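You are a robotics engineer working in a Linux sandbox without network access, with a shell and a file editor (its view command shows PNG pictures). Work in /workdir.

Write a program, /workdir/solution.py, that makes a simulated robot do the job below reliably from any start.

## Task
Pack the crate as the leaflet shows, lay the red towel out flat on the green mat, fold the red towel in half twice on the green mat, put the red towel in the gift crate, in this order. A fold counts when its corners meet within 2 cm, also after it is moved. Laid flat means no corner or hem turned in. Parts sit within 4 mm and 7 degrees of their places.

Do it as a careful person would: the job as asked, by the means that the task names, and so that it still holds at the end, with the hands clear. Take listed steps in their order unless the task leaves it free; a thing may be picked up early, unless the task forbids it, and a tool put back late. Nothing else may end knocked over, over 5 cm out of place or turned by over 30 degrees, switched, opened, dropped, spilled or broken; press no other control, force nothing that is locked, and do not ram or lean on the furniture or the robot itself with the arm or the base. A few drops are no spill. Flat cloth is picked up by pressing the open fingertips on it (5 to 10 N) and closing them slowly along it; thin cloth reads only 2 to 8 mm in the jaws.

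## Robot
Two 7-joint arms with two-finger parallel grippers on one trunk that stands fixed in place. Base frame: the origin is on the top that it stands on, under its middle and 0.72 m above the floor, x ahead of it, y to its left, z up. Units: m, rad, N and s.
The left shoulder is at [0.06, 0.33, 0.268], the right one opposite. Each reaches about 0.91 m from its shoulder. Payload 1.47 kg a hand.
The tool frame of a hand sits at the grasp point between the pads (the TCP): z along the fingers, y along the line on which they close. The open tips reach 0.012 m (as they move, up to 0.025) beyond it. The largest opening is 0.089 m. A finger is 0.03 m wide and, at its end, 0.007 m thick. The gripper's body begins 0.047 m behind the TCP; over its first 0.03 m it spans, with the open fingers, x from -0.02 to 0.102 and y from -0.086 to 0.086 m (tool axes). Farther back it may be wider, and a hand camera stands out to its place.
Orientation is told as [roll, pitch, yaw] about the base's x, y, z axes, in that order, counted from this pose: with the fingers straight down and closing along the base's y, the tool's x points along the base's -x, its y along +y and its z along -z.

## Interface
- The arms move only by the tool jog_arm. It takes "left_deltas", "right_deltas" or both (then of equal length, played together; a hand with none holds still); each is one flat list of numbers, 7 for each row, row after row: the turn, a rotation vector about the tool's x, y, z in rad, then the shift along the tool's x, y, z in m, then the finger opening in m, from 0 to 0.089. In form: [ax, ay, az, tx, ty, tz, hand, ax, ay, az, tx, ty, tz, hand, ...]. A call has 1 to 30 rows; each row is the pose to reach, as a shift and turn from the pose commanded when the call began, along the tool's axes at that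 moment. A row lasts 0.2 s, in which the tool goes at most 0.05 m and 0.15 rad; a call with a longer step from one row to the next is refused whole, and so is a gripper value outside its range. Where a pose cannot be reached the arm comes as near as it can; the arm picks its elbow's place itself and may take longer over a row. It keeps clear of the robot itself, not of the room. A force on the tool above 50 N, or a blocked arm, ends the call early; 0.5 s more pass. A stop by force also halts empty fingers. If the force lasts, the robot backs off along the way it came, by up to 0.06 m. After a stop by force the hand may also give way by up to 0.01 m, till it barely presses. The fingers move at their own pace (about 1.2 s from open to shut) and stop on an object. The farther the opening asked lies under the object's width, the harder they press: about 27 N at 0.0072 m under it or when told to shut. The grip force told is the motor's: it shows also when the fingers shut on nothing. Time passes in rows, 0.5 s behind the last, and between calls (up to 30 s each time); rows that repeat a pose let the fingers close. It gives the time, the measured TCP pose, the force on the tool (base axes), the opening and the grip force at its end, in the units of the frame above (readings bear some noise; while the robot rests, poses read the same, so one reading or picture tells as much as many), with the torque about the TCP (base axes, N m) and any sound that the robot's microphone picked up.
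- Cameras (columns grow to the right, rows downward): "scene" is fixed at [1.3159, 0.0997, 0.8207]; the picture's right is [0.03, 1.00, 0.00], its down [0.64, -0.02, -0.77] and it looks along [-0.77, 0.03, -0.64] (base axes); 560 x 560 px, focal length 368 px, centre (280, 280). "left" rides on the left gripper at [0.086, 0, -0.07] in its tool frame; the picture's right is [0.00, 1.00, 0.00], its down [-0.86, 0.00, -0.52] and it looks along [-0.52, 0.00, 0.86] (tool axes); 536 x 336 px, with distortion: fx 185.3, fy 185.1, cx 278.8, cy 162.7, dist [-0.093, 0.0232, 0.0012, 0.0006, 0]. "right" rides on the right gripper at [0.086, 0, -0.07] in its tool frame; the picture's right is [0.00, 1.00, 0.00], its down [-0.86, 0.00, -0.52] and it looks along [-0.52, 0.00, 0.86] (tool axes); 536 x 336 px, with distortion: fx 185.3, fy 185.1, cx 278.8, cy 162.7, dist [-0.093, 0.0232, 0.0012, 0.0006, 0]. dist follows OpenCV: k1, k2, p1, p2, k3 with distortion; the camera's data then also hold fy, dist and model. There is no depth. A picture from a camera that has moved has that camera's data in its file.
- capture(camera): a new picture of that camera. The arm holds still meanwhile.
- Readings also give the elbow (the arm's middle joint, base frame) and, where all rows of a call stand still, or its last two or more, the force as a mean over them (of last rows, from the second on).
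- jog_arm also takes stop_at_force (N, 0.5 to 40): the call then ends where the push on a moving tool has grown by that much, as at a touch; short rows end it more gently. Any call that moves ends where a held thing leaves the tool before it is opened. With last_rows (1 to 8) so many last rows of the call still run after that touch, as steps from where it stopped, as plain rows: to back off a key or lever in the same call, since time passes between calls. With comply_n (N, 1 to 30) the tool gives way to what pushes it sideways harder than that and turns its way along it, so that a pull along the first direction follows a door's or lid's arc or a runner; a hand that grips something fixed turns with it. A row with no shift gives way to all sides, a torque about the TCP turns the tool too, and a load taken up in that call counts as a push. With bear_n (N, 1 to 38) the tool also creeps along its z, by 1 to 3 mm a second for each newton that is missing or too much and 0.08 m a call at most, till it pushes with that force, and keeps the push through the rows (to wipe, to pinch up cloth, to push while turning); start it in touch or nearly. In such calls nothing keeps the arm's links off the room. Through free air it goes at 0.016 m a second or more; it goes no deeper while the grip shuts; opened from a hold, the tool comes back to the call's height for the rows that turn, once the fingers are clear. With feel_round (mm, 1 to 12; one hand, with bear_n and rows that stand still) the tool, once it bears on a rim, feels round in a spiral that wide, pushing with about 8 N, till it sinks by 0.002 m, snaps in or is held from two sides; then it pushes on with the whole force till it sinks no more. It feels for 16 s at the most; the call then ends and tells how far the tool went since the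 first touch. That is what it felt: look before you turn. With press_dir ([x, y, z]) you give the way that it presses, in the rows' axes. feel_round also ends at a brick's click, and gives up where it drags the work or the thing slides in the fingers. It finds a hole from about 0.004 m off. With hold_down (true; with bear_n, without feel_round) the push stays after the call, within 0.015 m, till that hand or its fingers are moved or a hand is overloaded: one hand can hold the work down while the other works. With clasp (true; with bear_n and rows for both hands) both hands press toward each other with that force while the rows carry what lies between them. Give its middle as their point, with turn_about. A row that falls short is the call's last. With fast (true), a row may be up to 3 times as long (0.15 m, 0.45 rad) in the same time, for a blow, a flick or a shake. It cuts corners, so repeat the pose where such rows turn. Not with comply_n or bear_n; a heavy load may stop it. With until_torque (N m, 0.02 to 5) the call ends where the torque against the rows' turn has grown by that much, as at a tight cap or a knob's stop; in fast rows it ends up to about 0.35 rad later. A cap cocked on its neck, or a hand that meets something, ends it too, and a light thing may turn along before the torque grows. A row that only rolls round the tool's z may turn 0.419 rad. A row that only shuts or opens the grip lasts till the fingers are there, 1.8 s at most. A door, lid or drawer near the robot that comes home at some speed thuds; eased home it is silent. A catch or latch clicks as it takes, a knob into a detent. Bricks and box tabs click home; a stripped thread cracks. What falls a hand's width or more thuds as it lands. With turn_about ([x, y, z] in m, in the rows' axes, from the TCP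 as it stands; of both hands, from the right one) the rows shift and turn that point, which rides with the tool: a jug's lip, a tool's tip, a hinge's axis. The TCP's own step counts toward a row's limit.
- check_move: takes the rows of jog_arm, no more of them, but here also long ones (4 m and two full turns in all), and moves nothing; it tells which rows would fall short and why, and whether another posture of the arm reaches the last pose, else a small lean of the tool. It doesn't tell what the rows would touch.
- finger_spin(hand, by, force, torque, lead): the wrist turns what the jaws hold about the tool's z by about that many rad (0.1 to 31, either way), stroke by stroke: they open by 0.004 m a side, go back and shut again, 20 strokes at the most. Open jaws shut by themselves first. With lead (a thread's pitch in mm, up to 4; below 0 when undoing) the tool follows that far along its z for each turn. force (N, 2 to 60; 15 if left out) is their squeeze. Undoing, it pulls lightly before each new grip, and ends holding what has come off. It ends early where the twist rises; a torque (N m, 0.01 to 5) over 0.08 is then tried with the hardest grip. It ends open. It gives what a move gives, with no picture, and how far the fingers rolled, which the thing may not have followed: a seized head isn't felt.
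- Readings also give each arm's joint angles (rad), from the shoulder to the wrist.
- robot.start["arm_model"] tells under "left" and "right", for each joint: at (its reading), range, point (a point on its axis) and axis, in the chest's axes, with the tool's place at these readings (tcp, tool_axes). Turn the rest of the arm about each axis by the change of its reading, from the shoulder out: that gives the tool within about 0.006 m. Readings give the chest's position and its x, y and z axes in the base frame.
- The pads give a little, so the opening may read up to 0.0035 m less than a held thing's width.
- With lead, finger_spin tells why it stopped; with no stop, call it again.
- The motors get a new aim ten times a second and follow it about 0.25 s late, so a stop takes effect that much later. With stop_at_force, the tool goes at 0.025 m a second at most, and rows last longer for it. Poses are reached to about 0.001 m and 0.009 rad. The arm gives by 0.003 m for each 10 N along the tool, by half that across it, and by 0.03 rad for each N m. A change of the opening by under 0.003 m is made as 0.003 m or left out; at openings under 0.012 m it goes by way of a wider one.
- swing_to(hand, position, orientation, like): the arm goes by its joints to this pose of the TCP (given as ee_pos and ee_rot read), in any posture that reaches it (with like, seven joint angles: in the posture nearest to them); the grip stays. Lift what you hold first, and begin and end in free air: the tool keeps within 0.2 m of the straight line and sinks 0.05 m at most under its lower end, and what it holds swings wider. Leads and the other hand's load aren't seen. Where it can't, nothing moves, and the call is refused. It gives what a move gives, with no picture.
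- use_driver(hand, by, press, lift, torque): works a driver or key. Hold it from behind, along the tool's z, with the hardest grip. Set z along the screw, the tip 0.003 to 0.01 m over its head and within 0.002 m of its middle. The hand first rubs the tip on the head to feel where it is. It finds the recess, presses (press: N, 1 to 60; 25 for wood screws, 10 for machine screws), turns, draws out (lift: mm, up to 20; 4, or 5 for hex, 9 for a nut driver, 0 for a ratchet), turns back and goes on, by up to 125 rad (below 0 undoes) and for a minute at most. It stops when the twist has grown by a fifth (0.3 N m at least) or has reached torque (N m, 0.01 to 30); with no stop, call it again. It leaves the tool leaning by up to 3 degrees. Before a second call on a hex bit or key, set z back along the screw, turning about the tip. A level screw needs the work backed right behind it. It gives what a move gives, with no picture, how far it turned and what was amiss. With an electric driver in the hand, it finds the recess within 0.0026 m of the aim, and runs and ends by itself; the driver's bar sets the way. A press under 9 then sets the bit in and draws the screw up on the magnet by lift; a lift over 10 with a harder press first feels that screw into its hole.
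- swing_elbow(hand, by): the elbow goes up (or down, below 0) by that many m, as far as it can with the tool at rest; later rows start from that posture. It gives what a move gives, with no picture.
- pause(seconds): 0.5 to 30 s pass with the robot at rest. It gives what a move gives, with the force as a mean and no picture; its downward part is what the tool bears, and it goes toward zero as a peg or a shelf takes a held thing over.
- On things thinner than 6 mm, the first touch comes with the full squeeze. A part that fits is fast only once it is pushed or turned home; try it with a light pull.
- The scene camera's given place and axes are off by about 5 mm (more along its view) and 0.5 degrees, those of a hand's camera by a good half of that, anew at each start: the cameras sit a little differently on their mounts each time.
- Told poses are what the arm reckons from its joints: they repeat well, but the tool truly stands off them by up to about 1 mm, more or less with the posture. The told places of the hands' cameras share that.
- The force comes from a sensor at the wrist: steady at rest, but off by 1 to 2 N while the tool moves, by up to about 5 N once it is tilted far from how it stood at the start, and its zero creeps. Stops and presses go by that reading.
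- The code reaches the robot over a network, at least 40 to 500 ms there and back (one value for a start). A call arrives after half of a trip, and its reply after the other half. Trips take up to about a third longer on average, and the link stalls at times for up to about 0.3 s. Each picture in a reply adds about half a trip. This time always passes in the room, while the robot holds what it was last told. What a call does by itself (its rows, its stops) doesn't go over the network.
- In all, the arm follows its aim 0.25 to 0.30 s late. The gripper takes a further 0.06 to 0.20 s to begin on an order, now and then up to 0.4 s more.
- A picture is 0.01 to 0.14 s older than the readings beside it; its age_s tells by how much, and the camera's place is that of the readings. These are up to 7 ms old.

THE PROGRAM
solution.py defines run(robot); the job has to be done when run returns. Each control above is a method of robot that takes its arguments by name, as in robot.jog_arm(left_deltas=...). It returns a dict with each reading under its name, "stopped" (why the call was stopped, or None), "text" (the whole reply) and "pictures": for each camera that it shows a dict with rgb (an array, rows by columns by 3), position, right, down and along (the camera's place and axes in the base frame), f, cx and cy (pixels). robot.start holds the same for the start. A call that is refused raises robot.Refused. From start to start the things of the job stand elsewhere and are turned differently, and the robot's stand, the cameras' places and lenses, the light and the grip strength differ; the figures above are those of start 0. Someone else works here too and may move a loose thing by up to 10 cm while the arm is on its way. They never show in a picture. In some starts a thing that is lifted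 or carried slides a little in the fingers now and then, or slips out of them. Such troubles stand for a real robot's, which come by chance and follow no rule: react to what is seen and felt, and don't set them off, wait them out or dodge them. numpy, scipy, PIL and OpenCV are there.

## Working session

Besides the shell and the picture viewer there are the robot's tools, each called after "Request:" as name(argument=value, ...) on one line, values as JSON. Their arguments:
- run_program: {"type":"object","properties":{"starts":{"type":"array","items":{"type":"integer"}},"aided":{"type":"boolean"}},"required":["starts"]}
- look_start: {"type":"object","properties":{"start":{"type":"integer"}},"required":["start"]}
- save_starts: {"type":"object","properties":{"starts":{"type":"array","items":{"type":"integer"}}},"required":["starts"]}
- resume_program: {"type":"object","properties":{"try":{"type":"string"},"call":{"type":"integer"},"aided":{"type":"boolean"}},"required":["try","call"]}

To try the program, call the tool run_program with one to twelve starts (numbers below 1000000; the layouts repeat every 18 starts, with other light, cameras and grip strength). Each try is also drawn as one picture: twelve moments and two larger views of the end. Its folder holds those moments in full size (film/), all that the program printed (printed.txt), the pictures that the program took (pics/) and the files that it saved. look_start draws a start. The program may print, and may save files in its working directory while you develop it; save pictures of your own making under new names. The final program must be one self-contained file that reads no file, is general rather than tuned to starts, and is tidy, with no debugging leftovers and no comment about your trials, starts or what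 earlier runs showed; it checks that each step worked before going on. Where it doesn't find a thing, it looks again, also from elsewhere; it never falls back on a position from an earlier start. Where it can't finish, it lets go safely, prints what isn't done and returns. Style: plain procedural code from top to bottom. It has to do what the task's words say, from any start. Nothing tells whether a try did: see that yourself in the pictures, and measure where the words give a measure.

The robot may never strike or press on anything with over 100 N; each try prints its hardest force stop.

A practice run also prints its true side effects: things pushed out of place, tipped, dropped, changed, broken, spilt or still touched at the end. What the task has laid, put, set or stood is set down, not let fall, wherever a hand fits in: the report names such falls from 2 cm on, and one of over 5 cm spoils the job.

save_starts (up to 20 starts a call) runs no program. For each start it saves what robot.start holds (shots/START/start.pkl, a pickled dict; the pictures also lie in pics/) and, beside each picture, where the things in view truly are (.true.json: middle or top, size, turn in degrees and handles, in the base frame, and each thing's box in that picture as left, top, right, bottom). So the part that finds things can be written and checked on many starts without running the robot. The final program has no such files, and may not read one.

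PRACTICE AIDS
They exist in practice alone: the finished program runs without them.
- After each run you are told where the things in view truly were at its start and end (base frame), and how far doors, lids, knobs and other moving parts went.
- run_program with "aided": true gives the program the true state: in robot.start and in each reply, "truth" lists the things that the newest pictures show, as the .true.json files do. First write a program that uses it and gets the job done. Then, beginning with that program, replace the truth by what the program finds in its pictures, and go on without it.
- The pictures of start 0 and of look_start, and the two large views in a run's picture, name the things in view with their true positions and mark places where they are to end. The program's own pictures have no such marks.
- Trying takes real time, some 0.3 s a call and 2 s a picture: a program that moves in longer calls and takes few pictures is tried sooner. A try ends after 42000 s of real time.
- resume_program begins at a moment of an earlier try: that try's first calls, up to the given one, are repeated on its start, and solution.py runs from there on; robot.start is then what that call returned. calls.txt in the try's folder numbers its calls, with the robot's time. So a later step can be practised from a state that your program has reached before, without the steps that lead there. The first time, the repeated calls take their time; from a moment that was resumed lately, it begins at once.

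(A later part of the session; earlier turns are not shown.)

```bash
cd /workdir && cat src/b_vision.py src/c_things.py
```

```text
# ---------------------------------------------------------------- pictures

# Each colour: its range of hue in degrees and of saturation, and weights on red, green and blue
# that make it stand out from the table.
COLOURS = {
    "wood": ((24, 44), (0.36, 1.0), (1.0, 0.0, 0.0)),
    "green": ((100, 175), (0.12, 1.0), (-1.0, 1.0, 0.0)),
    "blue": ((190, 240), (0.1, 1.0), (-1.0, 0.0, 1.0)),
    "yellow": ((38, 66), (0.48, 1.0), (0.0, 1.0, -1.2)),
    "pink": ((320, 364), (0.11, 0.6), (1.0, -1.0, 0.0)),
    "purple": ((240, 310), (0.1, 1.0), (0.0, -1.0, 1.0)),
    "white": ((25, 120), (0.0, 0.32), (0.0, 0.0, 0.7)),
    "red": ((342, 376), (0.45, 1.0), (1.0, -1.0, 0.0)),
    "heart": ((345, 372), (0.35, 1.0), (1.0, -1.0, 0.0)),
}


def prepared(picture, hand):
    rgb = (np.asarray(picture["rgb"]) * state["gains"][hand]).astype(np.float32)
    hsv = cv2.cvtColor(cv2.GaussianBlur(rgb, (0, 0), 0.7) / 255, cv2.COLOR_RGB2HSV)
    washed_out = (np.asarray(picture["rgb"])[..., 0] > 250) & ((abs(hsv[..., 0] - 60) < 15) | (hsv[..., 1] < 0.1))
    hsv[washed_out] = hsv[washed_out] * [0, 1.35, 1] + [43, 0, 0]
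    fingers = (hsv[..., 2] < 0.27) & (hsv[..., 1] * hsv[..., 2] < 0.075)
    fingers[:172] = False
    fingers[274:] = True
    fingers = cv2.morphologyEx(fingers.astype(np.uint8), cv2.MORPH_OPEN, np.ones((3, 3)))
    return {"hand": hand, "raw": picture, "rgb": rgb, "hsv": hsv,
            "free": cv2.dilate(fingers, np.ones((7, 7))) == 0,
            "told": (np.array(picture["position"]),
                     np.array([picture["right"], picture["down"], picture["along"]]).T),
            "focal": np.array([picture["f"], picture.get("fy", picture["f"])]),
            "centre": np.array([picture["cx"], picture["cy"]]), "dist": np.array(picture["dist"])}


def look(hand):
    return prepared(state["robot"].capture(camera=hand)["pictures"][hand], hand)


def viewpoint(eye, yaw, tilt):
    """The pose that puts the camera at eye, with the fingers tipped by tilt toward its side."""
    axes = tool_axes(yaw, -tilt * along(yaw))
    return eye - axes @ CAMERA_AT, axes


def camera(picture):
    """The camera's place and axes, corrected for how it really sits on its mount."""
    (place, axes), mount = picture["told"], state["mount"][picture["hand"]]
    return place + axes @ mount[:3], axes @ turn(mount[3:])


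def project(picture, points):
    place, axes = camera(picture)
    seen = (points - place) @ axes
    x, y = (seen[..., k] / np.maximum(seen[..., 2], 1e-3) for k in (0, 1))
    k1, k2, p1, p2, k3 = picture["dist"]
    r2 = x * x + y * y
    gain = 1 + r2 * (k1 + r2 * (k2 + r2 * k3))
    bent = np.stack([x * gain + 2 * p1 * x * y + p2 * (r2 + 2 * x * x),
                     y * gain + 2 * p2 * x * y + p1 * (r2 + 2 * y * y)], -1)
    return np.clip(picture["centre"] + picture["focal"] * bent, -5000, 5000)


def sample(image, pixels, border=cv2.BORDER_CONSTANT):
    flat = pixels.reshape(len(pixels), -1, 2).astype(np.float32)
    values = cv2.remap(image.astype(np.float32), flat, None, cv2.INTER_LINEAR, borderMode=border)
    return values.reshape(pixels.shape[:-1] + image.shape[2:])


def coloured(picture, colour):
    (low, high), (least, most), _ = COLOURS[colour]
    hue, saturation, value = np.moveaxis(picture["hsv"], -1, 0)
    return ((hue - low) % 360 < high - low) & (saturation > least) & (saturation <= most) & (value > 0.18)


def contrast(picture, colour):
    return picture["rgb"] @ np.array(COLOURS[colour][2], np.float32)


# ---------------------------------------------------------------- a rough search from above

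CELL = 0.005


def grid(centre, reach, cell=CELL):
    steps = np.arange(-reach, reach + cell / 2, cell)
    return np.stack([*np.meshgrid(centre[0] + steps, centre[1] + steps, indexing="ij"),
                     np.zeros((len(steps), len(steps)))], -1)


def votes(pictures, colour, heights, cells, ignore=None):
    """For each cell, the share of the views that show the colour at these heights above it."""
    hits, views = 0.0, 0.0
    for picture in pictures:
        free = picture["free"] & ~ignore(picture) if ignore else picture["free"]
        layers = np.dstack([coloured(picture, colour) & free, free])
        for z in heights:
            seen = sample(layers, project(picture, cells + z * UP))
            hits, views = hits + seen[..., 0], views + seen[..., 1]
    return hits / np.maximum(views, 1.3 * len(heights))


def search(layer, cells, size, yaws, count=1, margin=0.006):
    """The best (score, [x, y, yaw]) of a rectangle, or of a disc, that is full inside and empty around."""
    offsets = grid((0, 0), norm(size) / 2 + 0.035)
    scores = []
    for yaw in yaws:
        local = offsets @ turn(yaw * UP)
        beyond = (np.max(np.abs(local[..., :2]) - np.array(size) / 2, -1) if len(size) == 2
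                  else np.linalg.norm(local, axis=-1) - size[0] / 2)
        inside, around = beyond < 0.002, (beyond > margin) & (beyond < margin + 0.014)
        kernels = [inside / inside.sum() - side / side.sum()
                   for side in (around & (local[..., 1] > 0), around & (local[..., 1] < 0))]
        scores.append(np.min([cv2.filter2D(layer.astype(float), -1, kernel) for kernel in kernels], 0))
    best, which = np.max(scores, 0), np.argmax(scores, 0)
    found = []
    for _ in range(count):
        index = np.unravel_index(np.argmax(best), best.shape)
        found.append((best[index], np.r_[cells[index][:2], yaws[which[index]]]))
        best[np.linalg.norm(cells - cells[index], axis=-1) < 0.045] = -1
    return found


# ---------------------------------------------------------------- fitting outlines to pictures

def edge(start, end, face, other, spacing, least=1):
    """Samples (point, half length, face normal, face normal) of the edge between two faces."""
    start, end = np.array(start, float), np.array(end, float)
    count = max(least, round(norm(end - start) / spacing))
    step = (end - start) / count
    return [(start + (k + 0.5) * step, 0.35 * step, face, other) for k in range(count)]


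def prism(corners, low, high, spacing):
    """The edges of an upright convex solid; its corners go round counter-clockwise."""
    corners = [at_height(corner, 0) for corner in corners]
    edges, least = [], 4 if len(corners) == 4 else 1
    for before, a, b in zip(corners[-1:] + corners, corners, corners[1:] + corners):
        side, last_side = unit(np.cross(b - a, UP)), unit(np.cross(a - before, UP))
        edges += edge(a + high * UP, b + high * UP, UP, side, spacing, least)
        edges += edge(a + low * UP, b + low * UP, -UP, side, spacing, least)
        edges += edge(a + low * UP, a + high * UP, side, last_side, spacing)
    return np.array(edges)


def rectangle(length, width):
    return [np.array([x * length, y * width]) / 2 for x, y in ((1, 1), (-1, 1), (-1, -1), (1, -1))]


def level_frame(place):
    return at_height(place, 0), turn(place[2] * UP)


def round_frame(place):
    return at_height(place, 0), np.eye(3)


def free_frame(values):
    return values[:3], turn(values[3:])


def find_edges(picture, outline, frame, colour, reach):
    """Which samples of the outline are in view and found, and where and across what they lie.

    An edge is where the colour falls off; with no colour given, it is any step in the picture.
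    """
    origin, axes = frame
    points, half, face, other = (outline[:, k] @ axes.T for k in range(4))
    points = points + origin
    sight = camera(picture)[0] - points
    on_outline = (((sight * face).sum(1) > 0) != ((sight * other).sum(1) > 0)) | (face == other).all(1)
    pixels = project(picture, points)
    tangent = project(picture, points + half) - pixels
    normal = tangent[:, ::-1] * [-1, 1] / (np.linalg.norm(tangent, axis=1, keepdims=True) + 1e-9)
    outward = project(picture, points + 1e-4 * (face + other)) - pixels
    normal *= np.sign((normal * outward).sum(1, keepdims=True))
    across = np.arange(-reach - 1.5, reach + 1.6, 0.25)
    patch = (pixels[:, None, None] + across[:, None, None] * normal[:, None, None]
             + np.linspace(-1, 1, 5)[:, None] * tangent[:, None, None])
    profile = sample(picture["rgb"], patch, cv2.BORDER_REPLICATE).mean(2)
    fall = -4 * ndimage.gaussian_filter1d(profile, 2.5, axis=1, order=1)
    fall = fall @ COLOURS[colour][2] if colour else 0.7 * np.linalg.norm(fall, axis=-1)
    peak = np.argmax(fall[:, 6:-6], 1) + 6
    a, b, c = (fall[np.arange(len(peak)), peak + k] for k in (-1, 0, 1))
    offset = across[peak] + 0.125 * np.clip((a - c) / np.minimum(a - 2 * b + c, -1e-6), -2, 2)
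    in_view = on_outline & (sample(picture["free"], pixels[:, None] + [[-3, -3], [3, 3]]).min(1) > 0.9)
    found = in_view & (b >= np.maximum(a, c)) & (b > 3.5)
    return in_view, found, pixels + offset[:, None] * normal, normal, np.minimum(b / 14, 1)


def fit(pictures, outline, colour, guess, reaches=(4, 2.5, 1.5), frame=level_frame, calibrate=False):
    """Moves a guess till the outline lies on the pictures' edges; also gives the share that does.

    With calibrate, the seat of the camera on its mount is found along with it.
    """
    hand, count = pictures[0]["hand"], len(guess)
    values = np.r_[guess, state["mount"][hand] if calibrate else []]
    stiffness = np.r_[([150.0] * max(2, count - 3) + [15.0] * 3)[:count], [100.0] * 3, [60.0] * 3][:len(values)]

    def misses(trial, edges, expected=None):
        if calibrate:
            state["mount"][hand] = trial[count:].copy()
        origin, axes = frame(trial[:count])
        gaps = [((project(picture, origin + outline[found, 0] @ axes.T) - pixels[found])
                 * normal[found]).sum(1) * (1 if expected is None else weight[found])
                for picture, (_, found, pixels, normal, weight) in zip(pictures, edges)]
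        return np.concatenate(gaps if expected is None else gaps + [(trial - expected) * stiffness])

    for reach in reaches:
        edges = [find_edges(picture, outline, frame(values[:count]), colour, reach)
                 for picture in pictures]
        expected = np.r_[values[:count], np.zeros(6)][:len(values)]
        values = least_squares(misses, values, args=(edges, expected), loss="soft_l1",
                               f_scale=0.15 * reach, x_scale=1e-3, max_nfev=12).x
        gaps = misses(values, edges)
    in_view = sum(seen[0].sum() for seen in edges)
    return values[:count], (np.abs(gaps) < 0.6 * reaches[-1]).sum() / max(in_view, 8)


def best_fit(pictures, outline, colour, guesses, reaches=(4, 2.5, 1.5)):
    return max((fit(pictures, outline, colour, guess, reaches) for guess in guesses),
               key=lambda result: result[1])
# ---------------------------------------------------------------- the things of the job

# The crate in its own frame: x across it, y from the back with the pocket to the front.
RIM, FLOOR, WALL = 0.0415, 0.005, 0.0056
HALF_WIDTH, HALF_DEPTH = 0.1178, 0.1347
GROOVE, RIB = 0.0054, 0.0058
SIDE_GROOVES_Y, BACK_GROOVES_X = -0.0557, 0.039
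POCKET_HALF_WIDTH, POCKET_Y = 0.0288, -0.1431

MAT_SIZE, MAT_TOP, MAT_GREEN = (0.456, 0.346), 0.003, np.array([0.68, 1.0, 0.79])
RACK_TOP, BOARD_THICKNESS, TIN_WIDTH = 0.006, 0.004, 0.053

# Boards: colour, length and height. Tins: colour and height.
BOARDS = {"long divider": ("blue", 0.234, 0.05), "first short divider": ("yellow", 0.088, 0.05),
          "second short divider": ("yellow", 0.088, 0.05), "greeting board": ("white", 0.056, 0.085)}
DIVIDERS, DIVIDER_TOP = list(BOARDS)[:3], FLOOR + 0.05
TINS = {"tea tin": ("green", 0.070), "candle tin": ("pink", 0.062), "cocoa tin": ("purple", 0.066)}
PART_COLOURS = {name: data[0] for name, data in (BOARDS | TINS).items()}
SIZES = ({name: np.array([length, BOARD_THICKNESS, height]) for name, (_, length, height) in BOARDS.items()}
         | {name: np.array([TIN_WIDTH, TIN_WIDTH, height]) for name, (_, height) in TINS.items()})
SEATS = {name: 0.0215 if name == "greeting board" else FLOOR for name in SIZES}     # the heights of their feet

# Where the leaflet puts them: x, y and yaw in the crate's frame. A short divider's notch is ahead.
CELLS_X, CELLS_Y = 0.0794, -0.0963
PLACES = {"long divider": (0.0, SIDE_GROOVES_Y, 0.0),
          "first short divider": (-BACK_GROOVES_X, -0.0899, np.pi / 2),
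          "second short divider": (BACK_GROOVES_X, -0.0899, np.pi / 2),
          "tea tin": (CELLS_X, CELLS_Y, 0.0), "candle tin": (0.0, CELLS_Y, 0.0),
          "cocoa tin": (-CELLS_X, CELLS_Y, 0.0), "greeting board": (0.0, POCKET_Y, 0.0)}


def crate_outline():
    """The edges of the light top of the crate's walls, ribs and pocket."""
    edges = []

    def add(start, end, outward, spacing=0.018):
        outward = at_height(outward, 0)
        edges.extend(edge(at_height(start, RIM), at_height(end, RIM), outward, outward, spacing))

    x, y, groove_y = HALF_WIDTH, HALF_DEPTH, SIDE_GROOVES_Y
    for side in (-1, 1):
        add((side * x, 0.005 - y), (side * x, groove_y - 0.012), (-side, 0))
        add((side * x, groove_y + 0.012), (side * x, y - 0.005), (-side, 0))
        add((side * (x + WALL), -y), (side * (x + WALL), y), (side, 0))
        add((side * (x - 0.005), -y), (side * (BACK_GROOVES_X + 0.012), -y), (0, 1))
        add((side * x, -y - WALL), (side * (POCKET_HALF_WIDTH + 0.008), -y - WALL), (0, -1))
        add((side * POCKET_HALF_WIDTH, -y - WALL), (side * POCKET_HALF_WIDTH, -y - 2 * WALL), (-side, 0))
        add((-POCKET_HALF_WIDTH, POCKET_Y + side * WALL / 2), (POCKET_HALF_WIDTH, POCKET_Y + side * WALL / 2),
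            (0, -side), 0.01)
        for rib in (-1, 1):
            for off, facing in ((rib * GROOVE / 2, -rib), (rib * (GROOVE / 2 + RIB), rib)):
                add((side * x, groove_y + off), (side * (x - RIB), groove_y + off), (0, facing))
                add((side * BACK_GROOVES_X + off, -y), (side * BACK_GROOVES_X + off, RIB - y), (facing, 0))
    add((0.012 - BACK_GROOVES_X, -y), (BACK_GROOVES_X - 0.012, -y), (0, 1))
    add((0.005 - x, y), (x - 0.005, y), (0, -1))
    add((-x, y + WALL), (x, y + WALL), (0, 1))
    return np.array(edges)


def part_outline(name, foot):
    length, width, height = SIZES[name]
    if name in BOARDS:
        return prism(rectangle(length, width), foot, foot + height, 0.008)
    return prism([width / 2 * along(k * np.pi / 18) for k in range(36)], foot, foot + height, 0.012)


def edge_colour(name):
    """The tea tin and the greeting board may stand before their own colour: the mat's and the table's."""
    return None if name in ("tea tin", "greeting board") else PART_COLOURS[name]


def mat_outline():
    return prism(rectangle(*MAT_SIZE), 0.0, MAT_TOP, 0.02)


def shifted(place, x, y, yaw=0.0):
    """A place (x, y, yaw) that is given in the frame of another."""
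    return np.r_[(at_height(place, 0) + turn(place[2] * UP) @ [x, y, 0])[:2], place[2] + yaw]


def way(u, v):
    """A level vector: u along the mat toward the robot's left, v across it away from the robot."""
    return u * along(state["mat"][2]) + v * along(state["mat"][2] - np.pi / 2)


def on_mat(u, v, z=0.0):
    return at_height(state["mat"], MAT_TOP + z) + way(u, v)


def pixels_of(picture, outline, place):
    """The part of a picture that an upright convex solid covers."""
    origin, axes = level_frame(place)
    corners = cv2.convexHull(project(picture, origin + outline[:, 0] @ axes.T).astype(np.int32))
    mask = cv2.fillConvexPoly(np.zeros(picture["free"].shape, np.uint8), corners, 1)
    return cv2.dilate(mask, np.ones((7, 7))) > 0


def mat_pixels(picture):
    corners = [at_height(shifted(state["mat"], *corner), MAT_TOP) for corner in rectangle(*MAT_SIZE)]
    rim = [a + share * (b - a) for a, b in zip(corners, corners[1:] + corners) for share in np.arange(0, 1, 0.05)]
    mask = np.zeros(picture["free"].shape, np.uint8)
    cv2.fillPoly(mask, [project(picture, np.array(rim)).astype(np.int32)], 1)
    return cv2.dilate(mask, np.ones((7, 7))) > 0


# ---------------------------------------------------------------- finding them

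WORK_AREA = ((0.35, 0.05), 0.85)
HALF_TURN = np.radians(np.arange(0, 180, 3))


def spot_mat(pictures):
    cells = grid(*WORK_AREA)
    layer = votes(pictures, "green", [MAT_TOP], cells) + votes(pictures, "red", [MAT_TOP], cells)
    score, guess = search(layer, cells, MAT_SIZE, HALF_TURN)[0]
    return fit(pictures, mat_outline(), "green", guess, (6, 4, 3))[0] if score > 0.5 else None


def balance_colours(pictures):
    """Takes each camera's colour cast out of its pictures, with the mat's green as the measure."""
    for hand in HANDS:
        greens = [picture["rgb"][mat_pixels(picture) & coloured(picture, "green")]
                  for picture in pictures if picture["hand"] == hand]
        if sum(map(len, greens)) > 2000:
            green = np.median(np.concatenate(greens), 0)
            state["gains"][hand] = state["gains"][hand] * MAT_GREEN * green[1] / green
    return [prepared(picture["raw"], picture["hand"]) for picture in pictures]


def spot_crate(pictures, area=WORK_AREA):
    cells = grid(*area)
    size = (2 * (HALF_WIDTH + WALL), 2 * (HALF_DEPTH + WALL))
    score, guess = search(votes(pictures, "wood", [RIM], cells), cells, size, HALF_TURN)[0]
    return guess if score > 0.3 else None


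def spot_tin(pictures, name, area=WORK_AREA):
    colour, height = TINS[name]
    cells = grid(*area)
    layer = votes(pictures, colour, [height], cells, mat_pixels if colour == "green" else None)
    score, guess = search(layer, cells, (TIN_WIDTH,), [0.0])[0]
    return guess if score > 0.35 else None


def spot_boards(pictures, name, area=WORK_AREA, yaws=HALF_TURN, count=1):
    colour, length, height = BOARDS[name]
    cells = grid(*area)
    layer = votes(pictures, colour, RACK_TOP + height * np.array([0.4, 0.6, 0.8]), cells)
    found = search(layer, cells, (length, 0.01), yaws, count, margin=0.01)
    return [guess for score, guess in found if score > 0.2]


def spot_rack(pictures, area=WORK_AREA):
    """The rack's middle and the long divider's place, if that stands there with the short ones beside it."""
    for long in spot_boards(pictures, "long divider", area):
        shorts = spot_boards(pictures, "first short divider", (long, 0.2), [long[2]], 2)
        if shorts:
            return np.r_[(long[:2] + np.mean(shorts, 0)[:2]) / 2, long[2]], long
    return None


# ---------------------------------------------------------------- finding a part that may lie any way

def telltale(picture, name):
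    """The pixels that give a part away: its colour where that is not the mat's, or the greeting's heart."""
    if name == "greeting board":
        labels = ndimage.label(coloured(picture, "heart") & (picture["hsv"][..., 2] > 0.35))[0]
        return ndimage.maximum_filter((np.bincount(labels.ravel()) < 400)[labels], 5)
    pixels = coloured(picture, PART_COLOURS[name])
    mat = pixels & mat_pixels(picture)
    if name == "tea tin" and mat.any():
        tint = cv2.blur(picture["rgb"] / (picture["rgb"][..., 1:2] + 1), (3, 3))
        pixels &= ~mat | (np.linalg.norm(tint - np.median(tint[mat], 0), axis=-1) > 0.07)
    return ndimage.binary_opening(pixels, iterations=3 if name in TINS else 1)


def likeness(pictures, name, middles, axes, gap):
    """For each pose of a part: how much of its outline has its colour within and another one without."""
    length, width, height = SIZES[name]
    corners = rectangle(length, width) if name in BOARDS else [0.512 * width * along(k * np.pi / 6) for k in range(12)]
    outline = prism(corners, -height / 2, height / 2, 0.018)
    outline[:, 1] = (outline[:, 2] + outline[:, 3]) * np.minimum(gap, 0.4 * SIZES[name])
    points, outward, face, other = np.einsum("nij,skj->knsi", axes, outline, optimize=True)
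    points, rarity = points + middles[:, None], 0.8 if edge_colour(name) else 0.2
    total, count = 0.0, 0.05 * len(outline) * len(pictures)
    for picture in pictures:
        layers = np.dstack([picture["rgb"], coloured(picture, PART_COLOURS[name]), picture["free"]])
        inner, outer = (sample(layers, project(picture, points + side * outward)) for side in (-1, 1))
        sight = camera(picture)[0] - points
        seen = (((sight * face).sum(-1) > 0) != ((sight * other).sum(-1) > 0)) * inner[..., 4] * outer[..., 4]
        step = np.tanh(np.linalg.norm(inner[..., :3] - outer[..., :3], axis=-1) / 30)
        total = total + (seen * step * inner[..., 3] * (1 - rarity * outer[..., 3])).sum(1)
        count = count + seen.sum(1)
    return total / count


def spot_pose(pictures, name, around, reach):
    """The score, middle and axes of a part: the best of many poses are kept and varied, ever more finely."""
    chance = state["chance"]
    cells = np.concatenate([grid(around, reach, 0.006) + z * UP for z in np.arange(0.006, 0.06, 0.008)])
    seen = sum(sample(np.dstack([telltale(picture, name) & picture["free"], picture["free"]]), project(picture, cells))
               for picture in pictures)
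    odds = (seen[..., 0] / (seen[..., 1] + 0.5)).ravel().astype(float) ** 6 + 1e-12
    middles = chance.choice(cells.reshape(-1, 3), 8000, p=odds / odds.sum())
    axes = Rotation.random(len(middles), chance).as_matrix()
    swing = np.minimum(50, 3 / SIZES[name][[2, 0, 0]])
    for gap in np.geomspace(0.008, 0.002, 20):
        scores = likeness(pictures, name, middles, axes, gap) * (abs(middles[:, 2] - 0.035) < 0.04)
        best = np.argsort(-scores)[:int(16000 * gap)]
        parents = np.resize(best, 900)
        change = gap * chance.normal(size=(2, 900, 3)) * chance.random((900, 1))
        change[:, :len(best)] = 0.0
        middles = middles[parents] + change[0]
        axes = axes[parents] @ Rotation.from_rotvec(swing * change[1]).as_matrix()
    guess = np.r_[middles[0], turn_between(np.eye(3), axes[0])]
    values, share = fit(pictures, part_outline(name, -SIZES[name][2] / 2), edge_colour(name), guess, (3, 2), free_frame)
    note("spotted", name, round(scores.max(), 2), round(share, 2))
    return scores.max(), *free_frame(values)


def marks(name):
    """Points, from a part's middle, at which its colour is missing: its label, slots, notch or writing."""
    if name in TINS:
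        return np.array([at_height(TIN_WIDTH / 2 * along(k / 3), z) for k in range(19) for z in (-0.012, -0.018)])
    xs, zs = {"blue": ([-0.039, 0.039], [0.006, 0.012, 0.018]), "yellow": ([0.034], [-0.006, -0.012, -0.018]),
              "white": (np.arange(-0.016, 0.017, 0.002), np.arange(0.016, 0.034, 0.002))}[PART_COLOURS[name]]
    return np.array(list(product(xs, [0.0], zs)))


def right_way_round(pictures, name, middle, axes):
    """Of the axes that give the same outline, those that fit the part's marks. A tin's y is made level."""
    def colour_at_marks(way):
        return sum(sample(contrast(picture, PART_COLOURS[name]), project(picture, middle + marks(name) @ way.T)).sum()
                   for picture in pictures)

    if name in TINS:
        level = unit(np.cross(axes[:, 2], UP))
        axes = np.array([np.cross(level, axes[:, 2]), level, axes[:, 2]]).T
    ways = [axes * signs for signs in ([1, 1, 1], [-1, -1, 1], [1, -1, -1], [-1, 1, -1])]
    return min((way for way in ways if way[2, 2] > -0.85), key=colour_at_marks)
```

```bash
cd /workdir && cat dev/h.py solution.py; cat src/f_fold.py
```

```text
"dev harness: builds the solution from src/ and logs each call"
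import glob,time,numpy as np,pickle
np.set_printoptions(precision=4,suppress=True,linewidth=170)
LOG=[]
class Spy:
    def __init__(s,robot): s.r=robot; s.Refused=robot.Refused; s.start=robot.start; s.truth=robot.start.get('truth'); s.f=open('log.txt','a'); s.n=0
    def __getattr__(s,name):
        def call(**kw):
            t=time.time(); s.n+=1
            try: r=getattr(s.r,name)(**kw)
            except s.r.Refused as e:
                print(s.n,name,'REFUSED',e,file=s.f,flush=True); raise
            if 'truth' in r: s.truth=r['truth']
            if name=='capture': print(s.n,name,kw,file=s.f,flush=True); return r
            if name=='check_move': print(s.n,name,r['text'],file=s.f,flush=True); return r
            extra=[l for l in r['text'].split('\n') if not l.startswith(('time_s','left_','right_','chest','left joints','right joints'))]
            hs=[h for h in('left','right') if h+'_deltas' in kw or kw.get('hand')==h] or ['left','right']
            o={k:v for k,v in kw.items() if 'deltas' not in k and k not in('like','position','orientation','hand')}
            for h in hs:
                print(f"{s.n} {name[:5]} t={r['time_s']} ({time.time()-t:.0f}) {h[0]} n={len(kw.get(h+'_deltas',[]))//7} p={r[h+'_ee_pos']} r={r[h+'_ee_rot']} F={r[h+'_force']} T={r[h+'_ft_torque']} w={r[h+'_gripper_width']} g={r[h+'_grip_force']} q={np.round(r[h+'_joint angles'],2).tolist()}",o or '',extra or '',file=s.f,flush=True)
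            return r
        return call
    def note(s,*a): print('#',*a,file=s.f,flush=True)
def source(): return '\n\n'.join(open(f).read() for f in sorted(glob.glob('/workdir/src/*.py')))
exec(compile(source(),'src','exec'),globals())
def init(robot):
    spy=Spy(robot); st=robot.start
    state.update(robot=spy,now=st,aim={},places={},feet={},tried=[],chance=np.random.default_rng(0),mount={h:np.zeros(6) for h in HANDS},gains={h:np.ones(3) for h in HANDS},asked={h:(min(OPEN,st[h+'_gripper_width']) if st[h+'_grip_force']<3 else 0.0) for h in HANDS},
        shoulder={'left':np.array([.06,.33,.268]),'right':np.array([.06,-.33,.268])})
    mod=pickle.load(open('/workdir/shots/0/start.pkl','rb'))['arm_model']
    state['sense']={h:np.sign(np.dot(mod[h]['axis'][6],mod[h]['tool_axes'][2])) for h in HANDS}
    return spy
def note(*a): state['robot'].note(*a)
def thing(name): return [t for t in state['robot'].truth if t['name']==name]
s_=np.sqrt(.5); U=np.array([-s_,s_,0]); V=np.array([s_,s_,0]); MAT=np.array([0.29,0.368,0.003])
def M(u,v,z=0.): return MAT+u*U+v*V+z*UP
def toM(p): d=np.array(p)-MAT; return np.array([d@U,d@V,d[2]])
rad=np.radians
def corners():
    t=thing('red towel')
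    return (' '.join('(%d,%d,%d)'%tuple(np.round(toM(c)*1e3)) for c in t[0]['own_corners']),t[0]['lies_open'],t[0]['top_z']) if t else None
def packed(robot):
    r=init(robot); state.update(pickle.load(open('/workdir/dev/state0.pkl','rb')))
    state['mat']=np.array([0.29,0.368,rad(135)]); state['hanging']=M(-0.15,0.05); return r
def shot(c='scene'):
    state['robot'].capture(camera=c); note('towel',corners())
def bare(robot):
    r=init(robot); state['mat']=np.array([0.29,0.368,rad(135)]); state['hanging']=M(-0.15,0.02)
    P=look_round({'right':[40]}); park('right'); P+=look_round({'left':[15]}); balance_colours(P); return r
def guarded(f):
    def run(robot):
        try: f(robot)
        except Exception as e:
            import traceback; note('FAILED',repr(e),[(x.name,x.lineno) for x in traceback.extract_tb(e.__traceback__)][1:5])
    return run

def mm(p): return '(%d,%d,%d)'%tuple(np.round(toM(p)*1e3))
def stroke(hand,a,b,axes,gap):
    off=-0.025*axes[:,2]+(gap+0.007*abs(axes[2,1])+0.015*abs(axes[2,0]))*UP
    move(hand,a+off+0.05*UP,axes,0.0); move(hand,a+off,step=0.015)
    move(hand,b+off,step=0.01); move(hand,b+off-0.04*axes[:,2]); shot(hand)
def resumed(robot):
    r=packed(robot); state['mount']['left'][:]=0; state['gains']={h:np.ones(3) for h in HANDS}; return r
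def tilt(axes,lean): return turn(np.cross(lean,UP))@axes
def ext(w): return np.interp(w,[0.015,0.03,0.045,0.06,0.075,0.089],[0.025,0.0247,0.0235,0.0212,0.0172,0.0121])
def spread():
    c=np.array(thing('red towel')[0]['own_corners']); return round(1e3*max(norm(a-b) for a in c for b in c))
def sweep(hand,middle,axes,span,end=0.0,shift=np.zeros(3),press=7):
    tips=lambda w,z: at_height(middle+(span-w)/2*shift,z)-ext(w)*axes[:,2]
    travel(hand,tips(span,0.03),axes,0.12,span); descend(hand,0.015,3,step=0.0015)
    z=(aim(hand)[0]+ext(span)*axes[:,2])[2]
    ws=np.r_[[span]*3,np.linspace(span,end,int((span-end)/0.005)+1)[1:],[end]*2]
    play({hand:[(tips(w,z),axes,w) for w in ws]},bear_n=press); note('swept',hand,opening(hand),force(hand),state['now'][hand+'_grip_force'])
    rise(hand,0.045)
def variant():
    "pops the next line of dev/queue.txt"
    L=open('/workdir/dev/queue.txt').read().split('\n'); open('/workdir/dev/queue.txt','w').write('\n'.join(L[1:])); note('variant',L[0]); return L[0]

import os,re
START=int(re.findall(r'start(\d+)',os.getcwd())[-1]) if 'start' in os.getcwd() else -1
KEEP=('mount','gains','mat','crate','hanging')
def keep(): os.makedirs('/workdir/dev/cal',exist_ok=True); pickle.dump({k:state[k] for k in KEEP},open(f'/workdir/dev/cal/{START}.pkl','wb'))
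def resumed(robot):
    r=init(robot); state.update(pickle.load(open(f'/workdir/dev/cal/{START}.pkl','rb'))); return r
def bare(robot):
    r=init(robot); P=survey(robot.start); state['hanging']=on_mat(-0.15,0.02); keep(); state['P']=P; return r
def part(name):
    return [(t['centre'],t['yaw'],t['tilt'],t['foot_top_z'][0]) for t in thing(name.replace("first ","").replace("second ",""))]
import sys; sys.path.insert(0,'/workdir')
from dev.h import *
@guarded
def run(robot):
    r=bare(robot); rng=np.random.default_rng(START); h='left'
    find_parts(state['P'])
    for n in PLACES:
        spot=None
        if hand_for(n,state['places'][n])=='left':
          try:
            if n in BOARDS:
                flip=take_board(h,n,place_in_crate(n)); goal=grip_pose(place_in_crate(n),0.19,flip)
            else:
                lean=take_tin(h,n); goal=upright_pose(h,n,place_in_crate(n),0.19,lean)
            up=raised(h,*aim(h),0.19); rows=line(aim(h),up)+arc(h,up,goal,True); at=int(rng.integers(3,12)); w=opening(h)+0.012
            play({h:rows[:at]+[(*x,w) for x in rows[at:at+4]]}); spot=aim(h)[0]; note('DROP',n,at)
          except Trouble as t:
            note('TROUBLE',t); spot=free_hands(n)
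        try: pack_with_retries(n,spot)
        except Trouble as t: note('GAVE UP',n,t)
# ---------------------------------------------------------------- folding it and putting it away

STRIP = 0.008           # of the lower layer, which the first fold leaves bare


def drape(direction, end, forth, path):
    """Lifts the line that the hands hold, so that the two halves hang together, and trails them down.

    The hands turn till their line has that direction, and go forth to the end. Each step of the path
    gives the way that is left, the height, how each hand leans forth, and the speed.
    """
    held = {hand: aim(hand) for hand in HANDS}
    half = at_height(held["left"][0] - held["right"][0], 0) / 2
    twist = turn(wrap(heading(direction) - heading(half)) * UP)
    for number, (far, z, leans, step) in enumerate(path):
        carry({hand: (end - far * forth + z * UP + side * twist @ half,
                      turn(lean * np.cross(forth, UP)) @ twist @ held[hand][1])
               for hand, side, lean in zip(HANDS, (1, -1), leans)}, step)
        if number == 1:
            state["now"] = state["robot"].pause(seconds=1.5)
        note("drape", far, z, corners())
        if number in (1, 3): shot()
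    let_go(width=0.028)
    stand_by("right")


def measure_fold(size, direction, aside):
    """The map and frame of the folded towel; too large an outline tells that its corners have not met."""
    view = cells, cloth, _ = towel_map(aside)
    frame = middle, _, sides = frame_of(cells, cloth, direction)
    note("folded", mm(middle), sides - size, round(cloth.sum() * MAP_CELL ** 2 / sides.prod(), 3), spread())
    if np.abs(sides - size).max() > 0.02:
        raise Trouble("the corners of the fold do not meet")
    return view, frame


def hem_near(cells, cloth, place, out):
    """Where the towel ends on the line through a place."""
    beyond, aside = np.moveaxis((cells - place) @ np.c_[out, np.cross(UP, out)], -1, 0)
    band = (np.abs(aside) < 0.025) & (np.abs(beyond) < 0.016)
    return place + (cloth[band].mean() - 0.5) * 0.032 * out


def end_pattern(view, middle, axes, sides):
    """Where the flowers on top lie from the middle of the towel's far edge."""
    spots = (flowers_on(*view) - hem_near(*view[:2], middle + sides[0] / 2 * axes[0], axes[0])) @ axes.T
    return spots[(np.abs(spots - (-0.05, 0)) < (0.04, 0.06)).all(1)]


def draw_back(place, out, far):
    """Presses the open fingertips on the top layer and slides it that far against the way out."""
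    approach("left", at_height(place, 0.06), reaching("left", at_height(place, 0.03), out), 0.08)
    touch_mat("left", tip_length(0.08))
    start = aim("left")
    end = (start[0] - far * out, start[1])
    play({"left": [start] * 2 + line(start, end, 0.003) + [end] * 2}, bear_n=4.0)
    rise("left", 0.07)
    note("drawn", corners())


def fold_once(view):
    """Folds the long hems onto each other on the far side, with a narrow strip of the lower one bare."""
    middle, axes, sides = frame_of(*view[:2], way(0, 1))
    flat = end_pattern(view, middle, axes, sides)
    for hand, inward in zip(HANDS, (axes[1], -axes[1])):
        pinch(hand, middle - (sides[1] / 2 - 0.018) * inward, inward, 0.05)
    drape(way(1, 0.06), on_mat(-0.018, -0.035), way(0.06, -1), (
        (0.12, 0.14, (-0.3, -0.45), 0.03), (0.17, 0.19, (-0.5, -0.65), 0.03), (0.175, 0.16, (-0.5, -0.65), 0.03),
        (0.11, 0.115, (-0.3, -0.5), 0.015), (0.035, 0.04, (0.2, -0.2), 0.02), (0.0, 0.036, (0.4, -0.1), 0.006)))
    for _ in range(4):
        view, (middle, axes, sides) = measure_fold(TOWEL[::-1] / (2, 1), way(0, 1), 0.0)
        back, aside = (flat[:, None] - end_pattern(view, middle, axes, sides)).reshape(-1, 2).T
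        strips = back[(np.abs(aside) < 0.008) & (np.abs(back - STRIP) < PITCH / 2)]
        note("strip", np.round(np.sort(strips) * 1e3, 1))
        if len(strips) < 3:
            break
        lacking = STRIP - np.median(strips)
        if -0.004 < lacking < 0.0015:
            return middle, axes, sides
        draw_back(middle + 0.01 * axes[0], axes[0], 1.3 * lacking + np.copysign(0.002, lacking))
    raise Trouble("the long hems do not lie on each other")


def pinch_edge(hand, place, out, facing, span, depth, lean):
    """Pinches an edge with fingers that lean in over it, so that only their corners touch, at that depth."""
    gather(hand, place - (depth + 0.015 * np.cos(lean)) * out, facing, span, lean=-lean * out)


def pinch_open_edge(middle, axes, sides):
    """Fingers only pick up the layer that they touch, so they come down on the bare strip of the lower one."""
    out, lean = axes[0], 0.55
    hem = middle + sides[0] / 2 * out
    travel("left", at_height(hem, 0.1), tool_axes(heading(-out), -0.2 * out), 0.1, 0.06)
    cells = grid(hem, 0.05, MAP_CELL) + (MAT_TOP + 0.001) * UP
    seen = hem_near(cells, cloth_on(look("left"), cells), hem, out)
    note("hem", mm(hem), mm(seen))
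    pinch_edge("left", seen, out, out, 0.045, 0.003, lean)
    rise("left", 0.07)
    note("tent", corners())
    picture = look("left")
    under = np.median(sample(contrast(picture, "green"), project(picture, grid(seen - 0.02 * out, 0.004, MAP_CELL))))
    note("under", under)
    if not holds_cloth("left"):
        raise Trouble("the lower layer was not caught")


def fold_again(middle, axes, sides):
    """Folds the short hems onto each other, to the right."""
    pinch_open_edge(middle, axes, sides)
    pinch_edge("right", middle - sides[0] / 2 * axes[0], -axes[0], axes[0], 0.05, 0.005, 0.35)
    forth = way(0.95, -0.3)
    drape(way(0.3, 0.95), on_mat(0.01, 0.01), forth, (
        (0.13, 0.17, (0, 0), 0.03), (0.225, 0.25, (0, 0), 0.03), (0.23, 0.22, (0, 0), 0.03), (0.165, 0.17, (0, 0), 0.015),
        (0.035, 0.042, (-0.15, -0.15), 0.02), (0.0, 0.038, (-0.2, -0.2), 0.006)))
    return measure_fold(TOWEL / 2, forth, -0.1)[1]


def stow(middle, axes, sides):
    """Draws the folded towel by its last fold over the crate's wall, into the large compartment.

    Only the finger on the closed side moves in the pinch, which leaves the corners on the open side as they lie.
    """
    out, across = axes
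    fold = middle + sides[0] / 2 * out
    travel("left", *viewpoint(at_height(fold, 0.17), heading(-out), 0.2), 0.1, OPEN)
    cells = grid(fold, 0.05, MAP_CELL) + (MAT_TOP + 0.008) * UP
    fold = hem_near(cells, cloth_on(look("left"), cells), fold, out)
    pinch("left", fold - 0.015 * across - 0.002 * out, -out, 0.052, toward=across)
    note("held", corners(), spread())
    forth = -along(state["crate"][2])
    for far, aside, z, lean, step in ((0.39, 0.01, 0.06, -0.1, 0.015), (0.26, 0.02, 0.095, -0.3, 0.015),
                                      (0.15, 0.01, 0.095, -0.3, 0.012), (0.08, 0.005, 0.06, -0.1, 0.01),
                                      (0.03, 0.0, 0.042, 0.1, 0.008), (0.0, 0.0, 0.038, 0.1, 0.005)):
        place = shifted(state["crate"], 0.024 + far - HALF_WIDTH, (HALF_DEPTH + SIDE_GROOVES_Y) / 2 + aside)
        carry({"left": (at_height(place, z), tool_axes(heading(forth), -lean * forth))}, step)
        note(far, corners(), spread())
    let_go(["left"], 0.035)
    note("stowed", corners(), spread())
    travel("left", *viewpoint(at_height(place, 0.2) - 0.12 * forth, heading(way(0, -1)), 0.4), 0.1, OPEN); look("left")
```

```bash
cd /workdir && sed -n 1,300p src/e_towel.py
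```

```text
# ---------------------------------------------------------------- seeing the towel

TOWEL = np.array([0.395, 0.275])
PITCH = 0.028           # of the flowers in a row; the rows run along the long hems
MAP_CELL = 0.002


def disc(radius):
    return cv2.getStructuringElement(cv2.MORPH_ELLIPSE, (2 * radius + 1,) * 2)


def largest_part(mask):
    parts, count = ndimage.label(mask)
    return parts == 1 + np.argmax(np.bincount(parts.ravel(), minlength=2)[1:])


def cloth_on(picture, points):
    """Which points of a grid with 2 mm between them the towel covers, its white flowers included."""
    hue, saturation, value = np.moveaxis(picture["hsv"], -1, 0)
    red = coloured(picture, "red") & picture["free"]
    pale = (saturation < 0.45) & (value > 0.55) & ~coloured(picture, "green") & picture["free"]
    red, pale = np.moveaxis(sample(np.dstack([red, pale]), project(picture, points)) > 0.5, -1, 0)
    red = cv2.morphologyEx(red.astype(np.uint8), cv2.MORPH_OPEN, disc(1))
    parts, count = ndimage.label(cv2.morphologyEx(pale.astype(np.uint8), cv2.MORPH_OPEN, disc(2)))
    flowers = (np.bincount(parts.ravel()) < 200)[parts]
    cloth = cv2.morphologyEx(red | flowers, cv2.MORPH_CLOSE, disc(5))
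    return ndimage.binary_fill_holes(largest_part(cloth & cv2.dilate(red, disc(7))))


def towel_map(aside=0.0):
    """A grid on the table, the towel's part of it and the picture, taken by the left hand from above."""
    centre = on_mat(0, 0.02)
    eye = at_height(centre, 0.36) + way(aside, 0)
    make_room("left", eye)
    travel("left", *viewpoint(eye, heading(way(0, -1)), 0.2), 0.2, OPEN)
    cells, picture = grid(centre, 0.4, MAP_CELL) + (MAT_TOP + 0.002) * UP, look("left")
    cloth = cloth_on(picture, cells)
    if cloth.sum() * MAP_CELL ** 2 < 0.005:
        raise Trouble("the towel is not in sight")
    note("map", corners())
    return cells, cloth, picture


def right_angles(cells, cloth):
    """The points where the outline is like a flat corner, each with the way into the cloth and its misfit."""
    offsets = grid((0, 0), 0.032, MAP_CELL)
    apart = np.linalg.norm(offsets, axis=-1)
    ways, misfits = [along(angle) for angle in np.radians(np.arange(0, 360, 6))], []
    for inward in ways:
        wedge = expit((offsets @ inward - np.abs(offsets @ np.cross(UP, inward))) / 0.0007)
        weights = (apart < 0.033) / (apart + 0.012)
        wrong = cv2.filter2D(cloth.astype(np.float32), -1, weights * (1 - 2 * wedge)) + (weights * wedge).sum()
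        misfits.append(wrong / (weights * wedge).sum())
    least, which = np.min(misfits, 0), np.argmin(misfits, 0)
    tips = (least < 0.35) & (least == ndimage.minimum_filter(least, 21))
    return [(tip, ways[number], misfit) for tip, number, misfit in zip(cells[tips], which[tips], least[tips])]


def flowers_on(cells, cloth, picture):
    rgb = sample(picture["rgb"], project(picture, cells))
    pale = rgb[..., 1] / (rgb[..., 0] + 10)
    low, high = np.percentile(pale[cloth], [25, 97])
    pale = np.clip((pale - low) / (high - low), 0, 1) * cloth
    blobs = ndimage.gaussian_filter(pale, 2.0) - ndimage.gaussian_filter(pale, 4.0)
    tops = (blobs == ndimage.maximum_filter(blobs, footprint=disc(5))) & (blobs > 0.12)
    weights = np.maximum(blobs, 0)[..., None] ** 2
    sums = cv2.filter2D(np.dstack([cells * weights, weights]), -1, disc(3) * 1.0)[tops]
    return sums[:, :3] / sums[:, 3:]


def row_share(flowers, start, end, across):
    """The share of a line beside which a row of flowers lies open to view, as along an uncovered long hem."""
    spots = (flowers - start) @ np.c_[unit(end - start), across]
    spots = spots[(spots[:, 1] > -0.02) & (spots[:, 1] < 0.055)]
    gaps = spots[None] - spots[:, None]
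    linked = (np.abs(np.linalg.norm(gaps, axis=-1) - PITCH) < 0.0025) & (gaps[..., 0] > 0.86 * PITCH)
    beyond = np.arange(0.02, norm(end - start) - 0.02, 0.005)[:, None] - spots[linked.any(1), 0]
    return ((beyond > 0) & (beyond < PITCH)).any(1).mean()


def height_at(place, pictures):
    """The height at which both pictures show the same pattern, for what the first shows at a place."""
    eye = camera(pictures[0])[0]
    heights = np.arange(0, 0.08, 0.003)
    patch = (grid(place, 0.018, MAP_CELL) + place[2] * UP).reshape(-1, 3)
    patches = eye + (1 - heights / eye[2])[:, None, None] * (patch - eye)
    reds = [sample(cv2.GaussianBlur(coloured(picture, "red") * 1.0, (0, 0), 1.0), project(picture, patches))
            for picture in pictures]
    return heights[np.argmin(((reds[0] - reds[1]) ** 2).sum(1))]


def frame_of(cells, cloth, direction=None):
    """The middle of the least rectangle round the towel, its axes (the first near u or direction) and its sides."""
    near = state["mat"][2] if direction is None else heading(direction)
    middle, sides, angle = cv2.minAreaRect(cells[cloth][:, :2].astype(np.float32))
    yaw = near + wrap(np.radians(angle) - near, np.pi / 2)
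    axes = np.array([along(yaw), along(yaw - np.pi / 2)])
    spread = cells[cloth] @ axes.T
    low, high = np.percentile(spread, [1.5, 98.5], axis=0)
    return at_height((low + high) / 2 @ axes, MAT_TOP), axes, (high - low) / 0.97


# ---------------------------------------------------------------- taking hold of it

PRESS = 6.5
RIDGE = 0.013           # how far the fingers close while they press
TIP_DEPTH = 0.018       # of a pinch across a corner, from its tip
NO_LEAN = np.zeros(3)


def reaching(hand, place, facing, lean=NO_LEAN, level=False):
    """Fingers down with the camera on the side of facing, tipped by lean and as the reach asks.

    With level, the reach does not lift one fingertip above the other.
    """
    out = facing if level else unit(at_height(place - SHOULDER[hand], 0))
    for more in sorted(np.arange(-1.3, 1.31, 0.05), key=lambda more: abs(more - 0.01)):
        axes = tool_axes(heading(-facing), lean + more * out)
        body = min((place + axes @ [x, y, -0.047])[2] for x, y in ((0, 0.086), (0, -0.086), (0.102, 0)))
        if 0.205 < wrist_reach(hand, place, axes) < (0.71 if level else 0.66) and body > 0.015:
            return axes
    raise Trouble(f"the {hand} hand cannot reach the towel")


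def can_pinch(hand, place):
    """Whether a place is in reach, and clear of the crate, the leaflet and the table's edge."""
    u, v = (place - on_mat(0, 0)) @ np.c_[way(1, 0), way(0, 1)]
    return 0.17 < norm((place - SHOULDER[hand])[:2]) < 0.72 and -0.25 < u < 0.205 and -0.19 < v < 0.185


def clear_away(hand):
    back_off(hand)
    if hand == "right" and aim(hand)[0][2] < SAFE_HEIGHT - 0.01:
        stand_by(hand)
    else:
        park(hand)


def make_room(hand, place):
    """Sends the other hand away if it is idle and near a place that this one is to go to."""
    other = OTHER[hand]
    if not holds_cloth(other) and norm((aim(other)[0] - place)[:2]) < 0.27:
        clear_away(other)


def approach(hand, place, axes, width):
    """Goes to a pose low over the mat; from far off, by way of the place past the leaflet."""
    make_room(hand, place)
    if hand == "right" and norm((aim(hand)[0] - on_mat(0, 0))[:2]) > 0.45:
        stand_by(hand)
    travel(hand, place, axes, 0.12, width)


def shut_on_cloth(hand):
    """Fingers that meet a thick fold stop too soon; a second bite holds it firmly."""
    set_fingers(hand, 0.0)
    if grip_force(hand) < 18:
        set_fingers(hand, opening(hand) + 0.005)
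        set_fingers(hand, 0.0)


def touch_mat(hand, tips):
    """Lowers fingertips that reach that far beyond the grasp point till they touch the cloth."""
    return descend(hand, tips + 0.015, 3.0) or descend(hand, tips - 0.008, 3.0, step=0.0015)


def gather(hand, middle, facing, span, lean=NO_LEAN, above=0.045, toward=NO_LEAN):
    """Presses the open fingertips on the cloth to both sides of middle, and closes them along it."""
    if not can_pinch(hand, middle):
        raise Trouble(f"the {hand} hand cannot reach the towel")
    axes = reaching(hand, at_height(middle, 0.03), facing, lean, level=True)

    def row(width, z):
        return at_height(middle, z) + (span - width) / 2 * toward - tip_length(width) * axes[:, 2], axes, width

    approach(hand, *row(span, above))
    touch_mat(hand, tip_length(span))
    widths = [span, span, *np.linspace(span, RIDGE, int(span / 0.006)), RIDGE]
    for _ in range(2):
        z = (aim(hand)[0] + tip_length(opening(hand)) * axes[:, 2])[2]
        play({hand: [row(width, z) for width in widths]}, bear_n=PRESS, press_dir=list(-axes[2]))
        widths = [width for width in widths if width < opening(hand) - 0.004]
        if "left the tool" not in (state["now"]["stopped"] or "") or not widths:
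            break
    rise(hand, aim(hand)[0][2] + 0.0065)     # the table's drag would hold the fingers back
    shut_on_cloth(hand)
    rise(hand, aim(hand)[0][2] + 0.01)
    note("gathered", hand, mm(middle), opening(hand), grip_force(hand))


def holds_cloth(hand):
    return state["asked"][hand] == 0 and opening(hand) > 0.0004


def pinch(hand, middle, facing, span, **options):
    for wider in (0.0, 0.012):
        gather(hand, middle, facing, min(span + wider, OPEN), **options)
        if opening(hand) > 0.0014:
            return
    raise Trouble(f"the {hand} hand did not get hold of the towel")


def carry(goals, step=0.03):
    """Moves hands that hold the towel together, in straight lines, to their (place, axes)."""
    count = max(len(line(aim(hand), goal, step)) for hand, goal in goals.items())
    stopped = play({hand: line(aim(hand), goal, count=count) for hand, goal in goals.items()})
    if stopped or not all(map(holds_cloth, goals)):
        raise Trouble("the towel could not be carried on")
    for hand in goals:
        raise_elbow(hand)


def facing_of(hand):
    return -along(yaw_and_lean(aim(hand)[1])[0])


def overhang(axes):
    """How far the lean of a hand takes the cloth in its fingertips off the place under the grasp point."""
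    return 0.02 * (axes[:, 2] + UP)


def held_at(hand):
    return aim(hand)[0] + overhang(aim(hand)[1])


def hold_out(right, direction, length, step=0.03, facings=None):
    """Carries the towel till the right hand holds it at right and the left one that far from there.

    The hands turn with the line between them, unless they are told which way to face.
    """
    twist = turn((heading(direction) - heading(held_at("left") - held_at("right"))) * UP)
    facings, goals = facings or [twist @ facing_of(hand) for hand in HANDS], {}
    for hand, place, facing in zip(HANDS, (right + length * unit(direction), right), facings):
        axes = reaching(hand, place, facing)
        goals[hand] = place - overhang(axes), axes
    carry(goals, step)


def tighten(step=0.01):
    """Draws the hands apart till the towel pulls at them; gives the length of cloth between them."""
    direction = unit(held_at("left") - held_at("right"))
    slack = (force("right") - force("left")) @ direction / 2
    while norm(held_at("left") - held_at("right")) < norm(TOWEL):
        move("left", aim("left")[0] + step * direction)
        if not all(map(holds_cloth, HANDS)):
            break
        if (force("right") - force("left")) @ direction / 2 > slack + 0.9:
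            note("taut", round(norm(held_at("left") - held_at("right")), 3), corners())
            return norm(held_at("left") - held_at("right"))
    raise Trouble("the towel does not hang from both hands")


def let_go(hands=HANDS, width=0.04):
    play({hand: [(*aim(hand), width)] for hand in hands})
    play({hand: line(aim(hand), (aim(hand)[0] - 0.07 * aim(hand)[1][:, 2], aim(hand)[1]), count=3)
          for hand in hands})


def back_off(hand):
    """Takes a hand that leans toward its own base outward, to where it can stand upright."""
    place, axes = aim(hand)
    out = at_height(place - SHOULDER[hand], 0)
    if norm(out) < 0.26:
        move(hand, at_height(SHOULDER[hand] + 0.26 * unit(out), max(place[2], 0.12)))


def put_down():
    """Lays whatever the hands still hold of the towel on the mat, and takes the right arm out of the way."""
    lifted = [hand for hand in HANDS if holds_cloth(hand) and aim(hand)[0][2] > 0.09]
    if len(lifted) == 2:
        middle = (aim("left")[0] + aim("right")[0]) / 2
        for place in (on_mat(-0.03, 0.04, max(middle[2], 0.4)), on_mat(-0.05, -0.02, 0.06)):
            shift = place - (aim("left")[0] + aim("right")[0]) / 2
            play({hand: line(aim(hand), (aim(hand)[0] + shift, aim(hand)[1])) for hand in HANDS})
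    for hand in HANDS[::-1]:
        if lifted != [hand] and state["asked"][hand] < 0.03:
            let_go([hand])
    if lifted != ["right"]:
        clear_away("right")
    if lifted != ["left"]:
        back_off("left")
    if len(lifted) == 1:
        drag_out(lifted[0])
    if lifted == ["right"]:
        clear_away("right")


def drag_out(hand):
    """Trails the towel down along the mat with one hand, so that its lowest corner comes to lie free."""
    start, end = ((-0.14, 0.04), (0.15, 0.07)) if hand == "left" else ((-0.05, 0.1), (-0.1, -0.15))
    facing = way(0, 1) if hand == "left" else way(1, 0)
    park(OTHER[hand])
    rise(hand, 0.48)
    for place in (on_mat(*start, 0.48), on_mat(*start, 0.33), on_mat(*end, 0.05)):
        travel(hand, place, reaching(hand, place, facing), 0.0)
    let_go([hand], 0.06)


# ---------------------------------------------------------------- laying it flat
```

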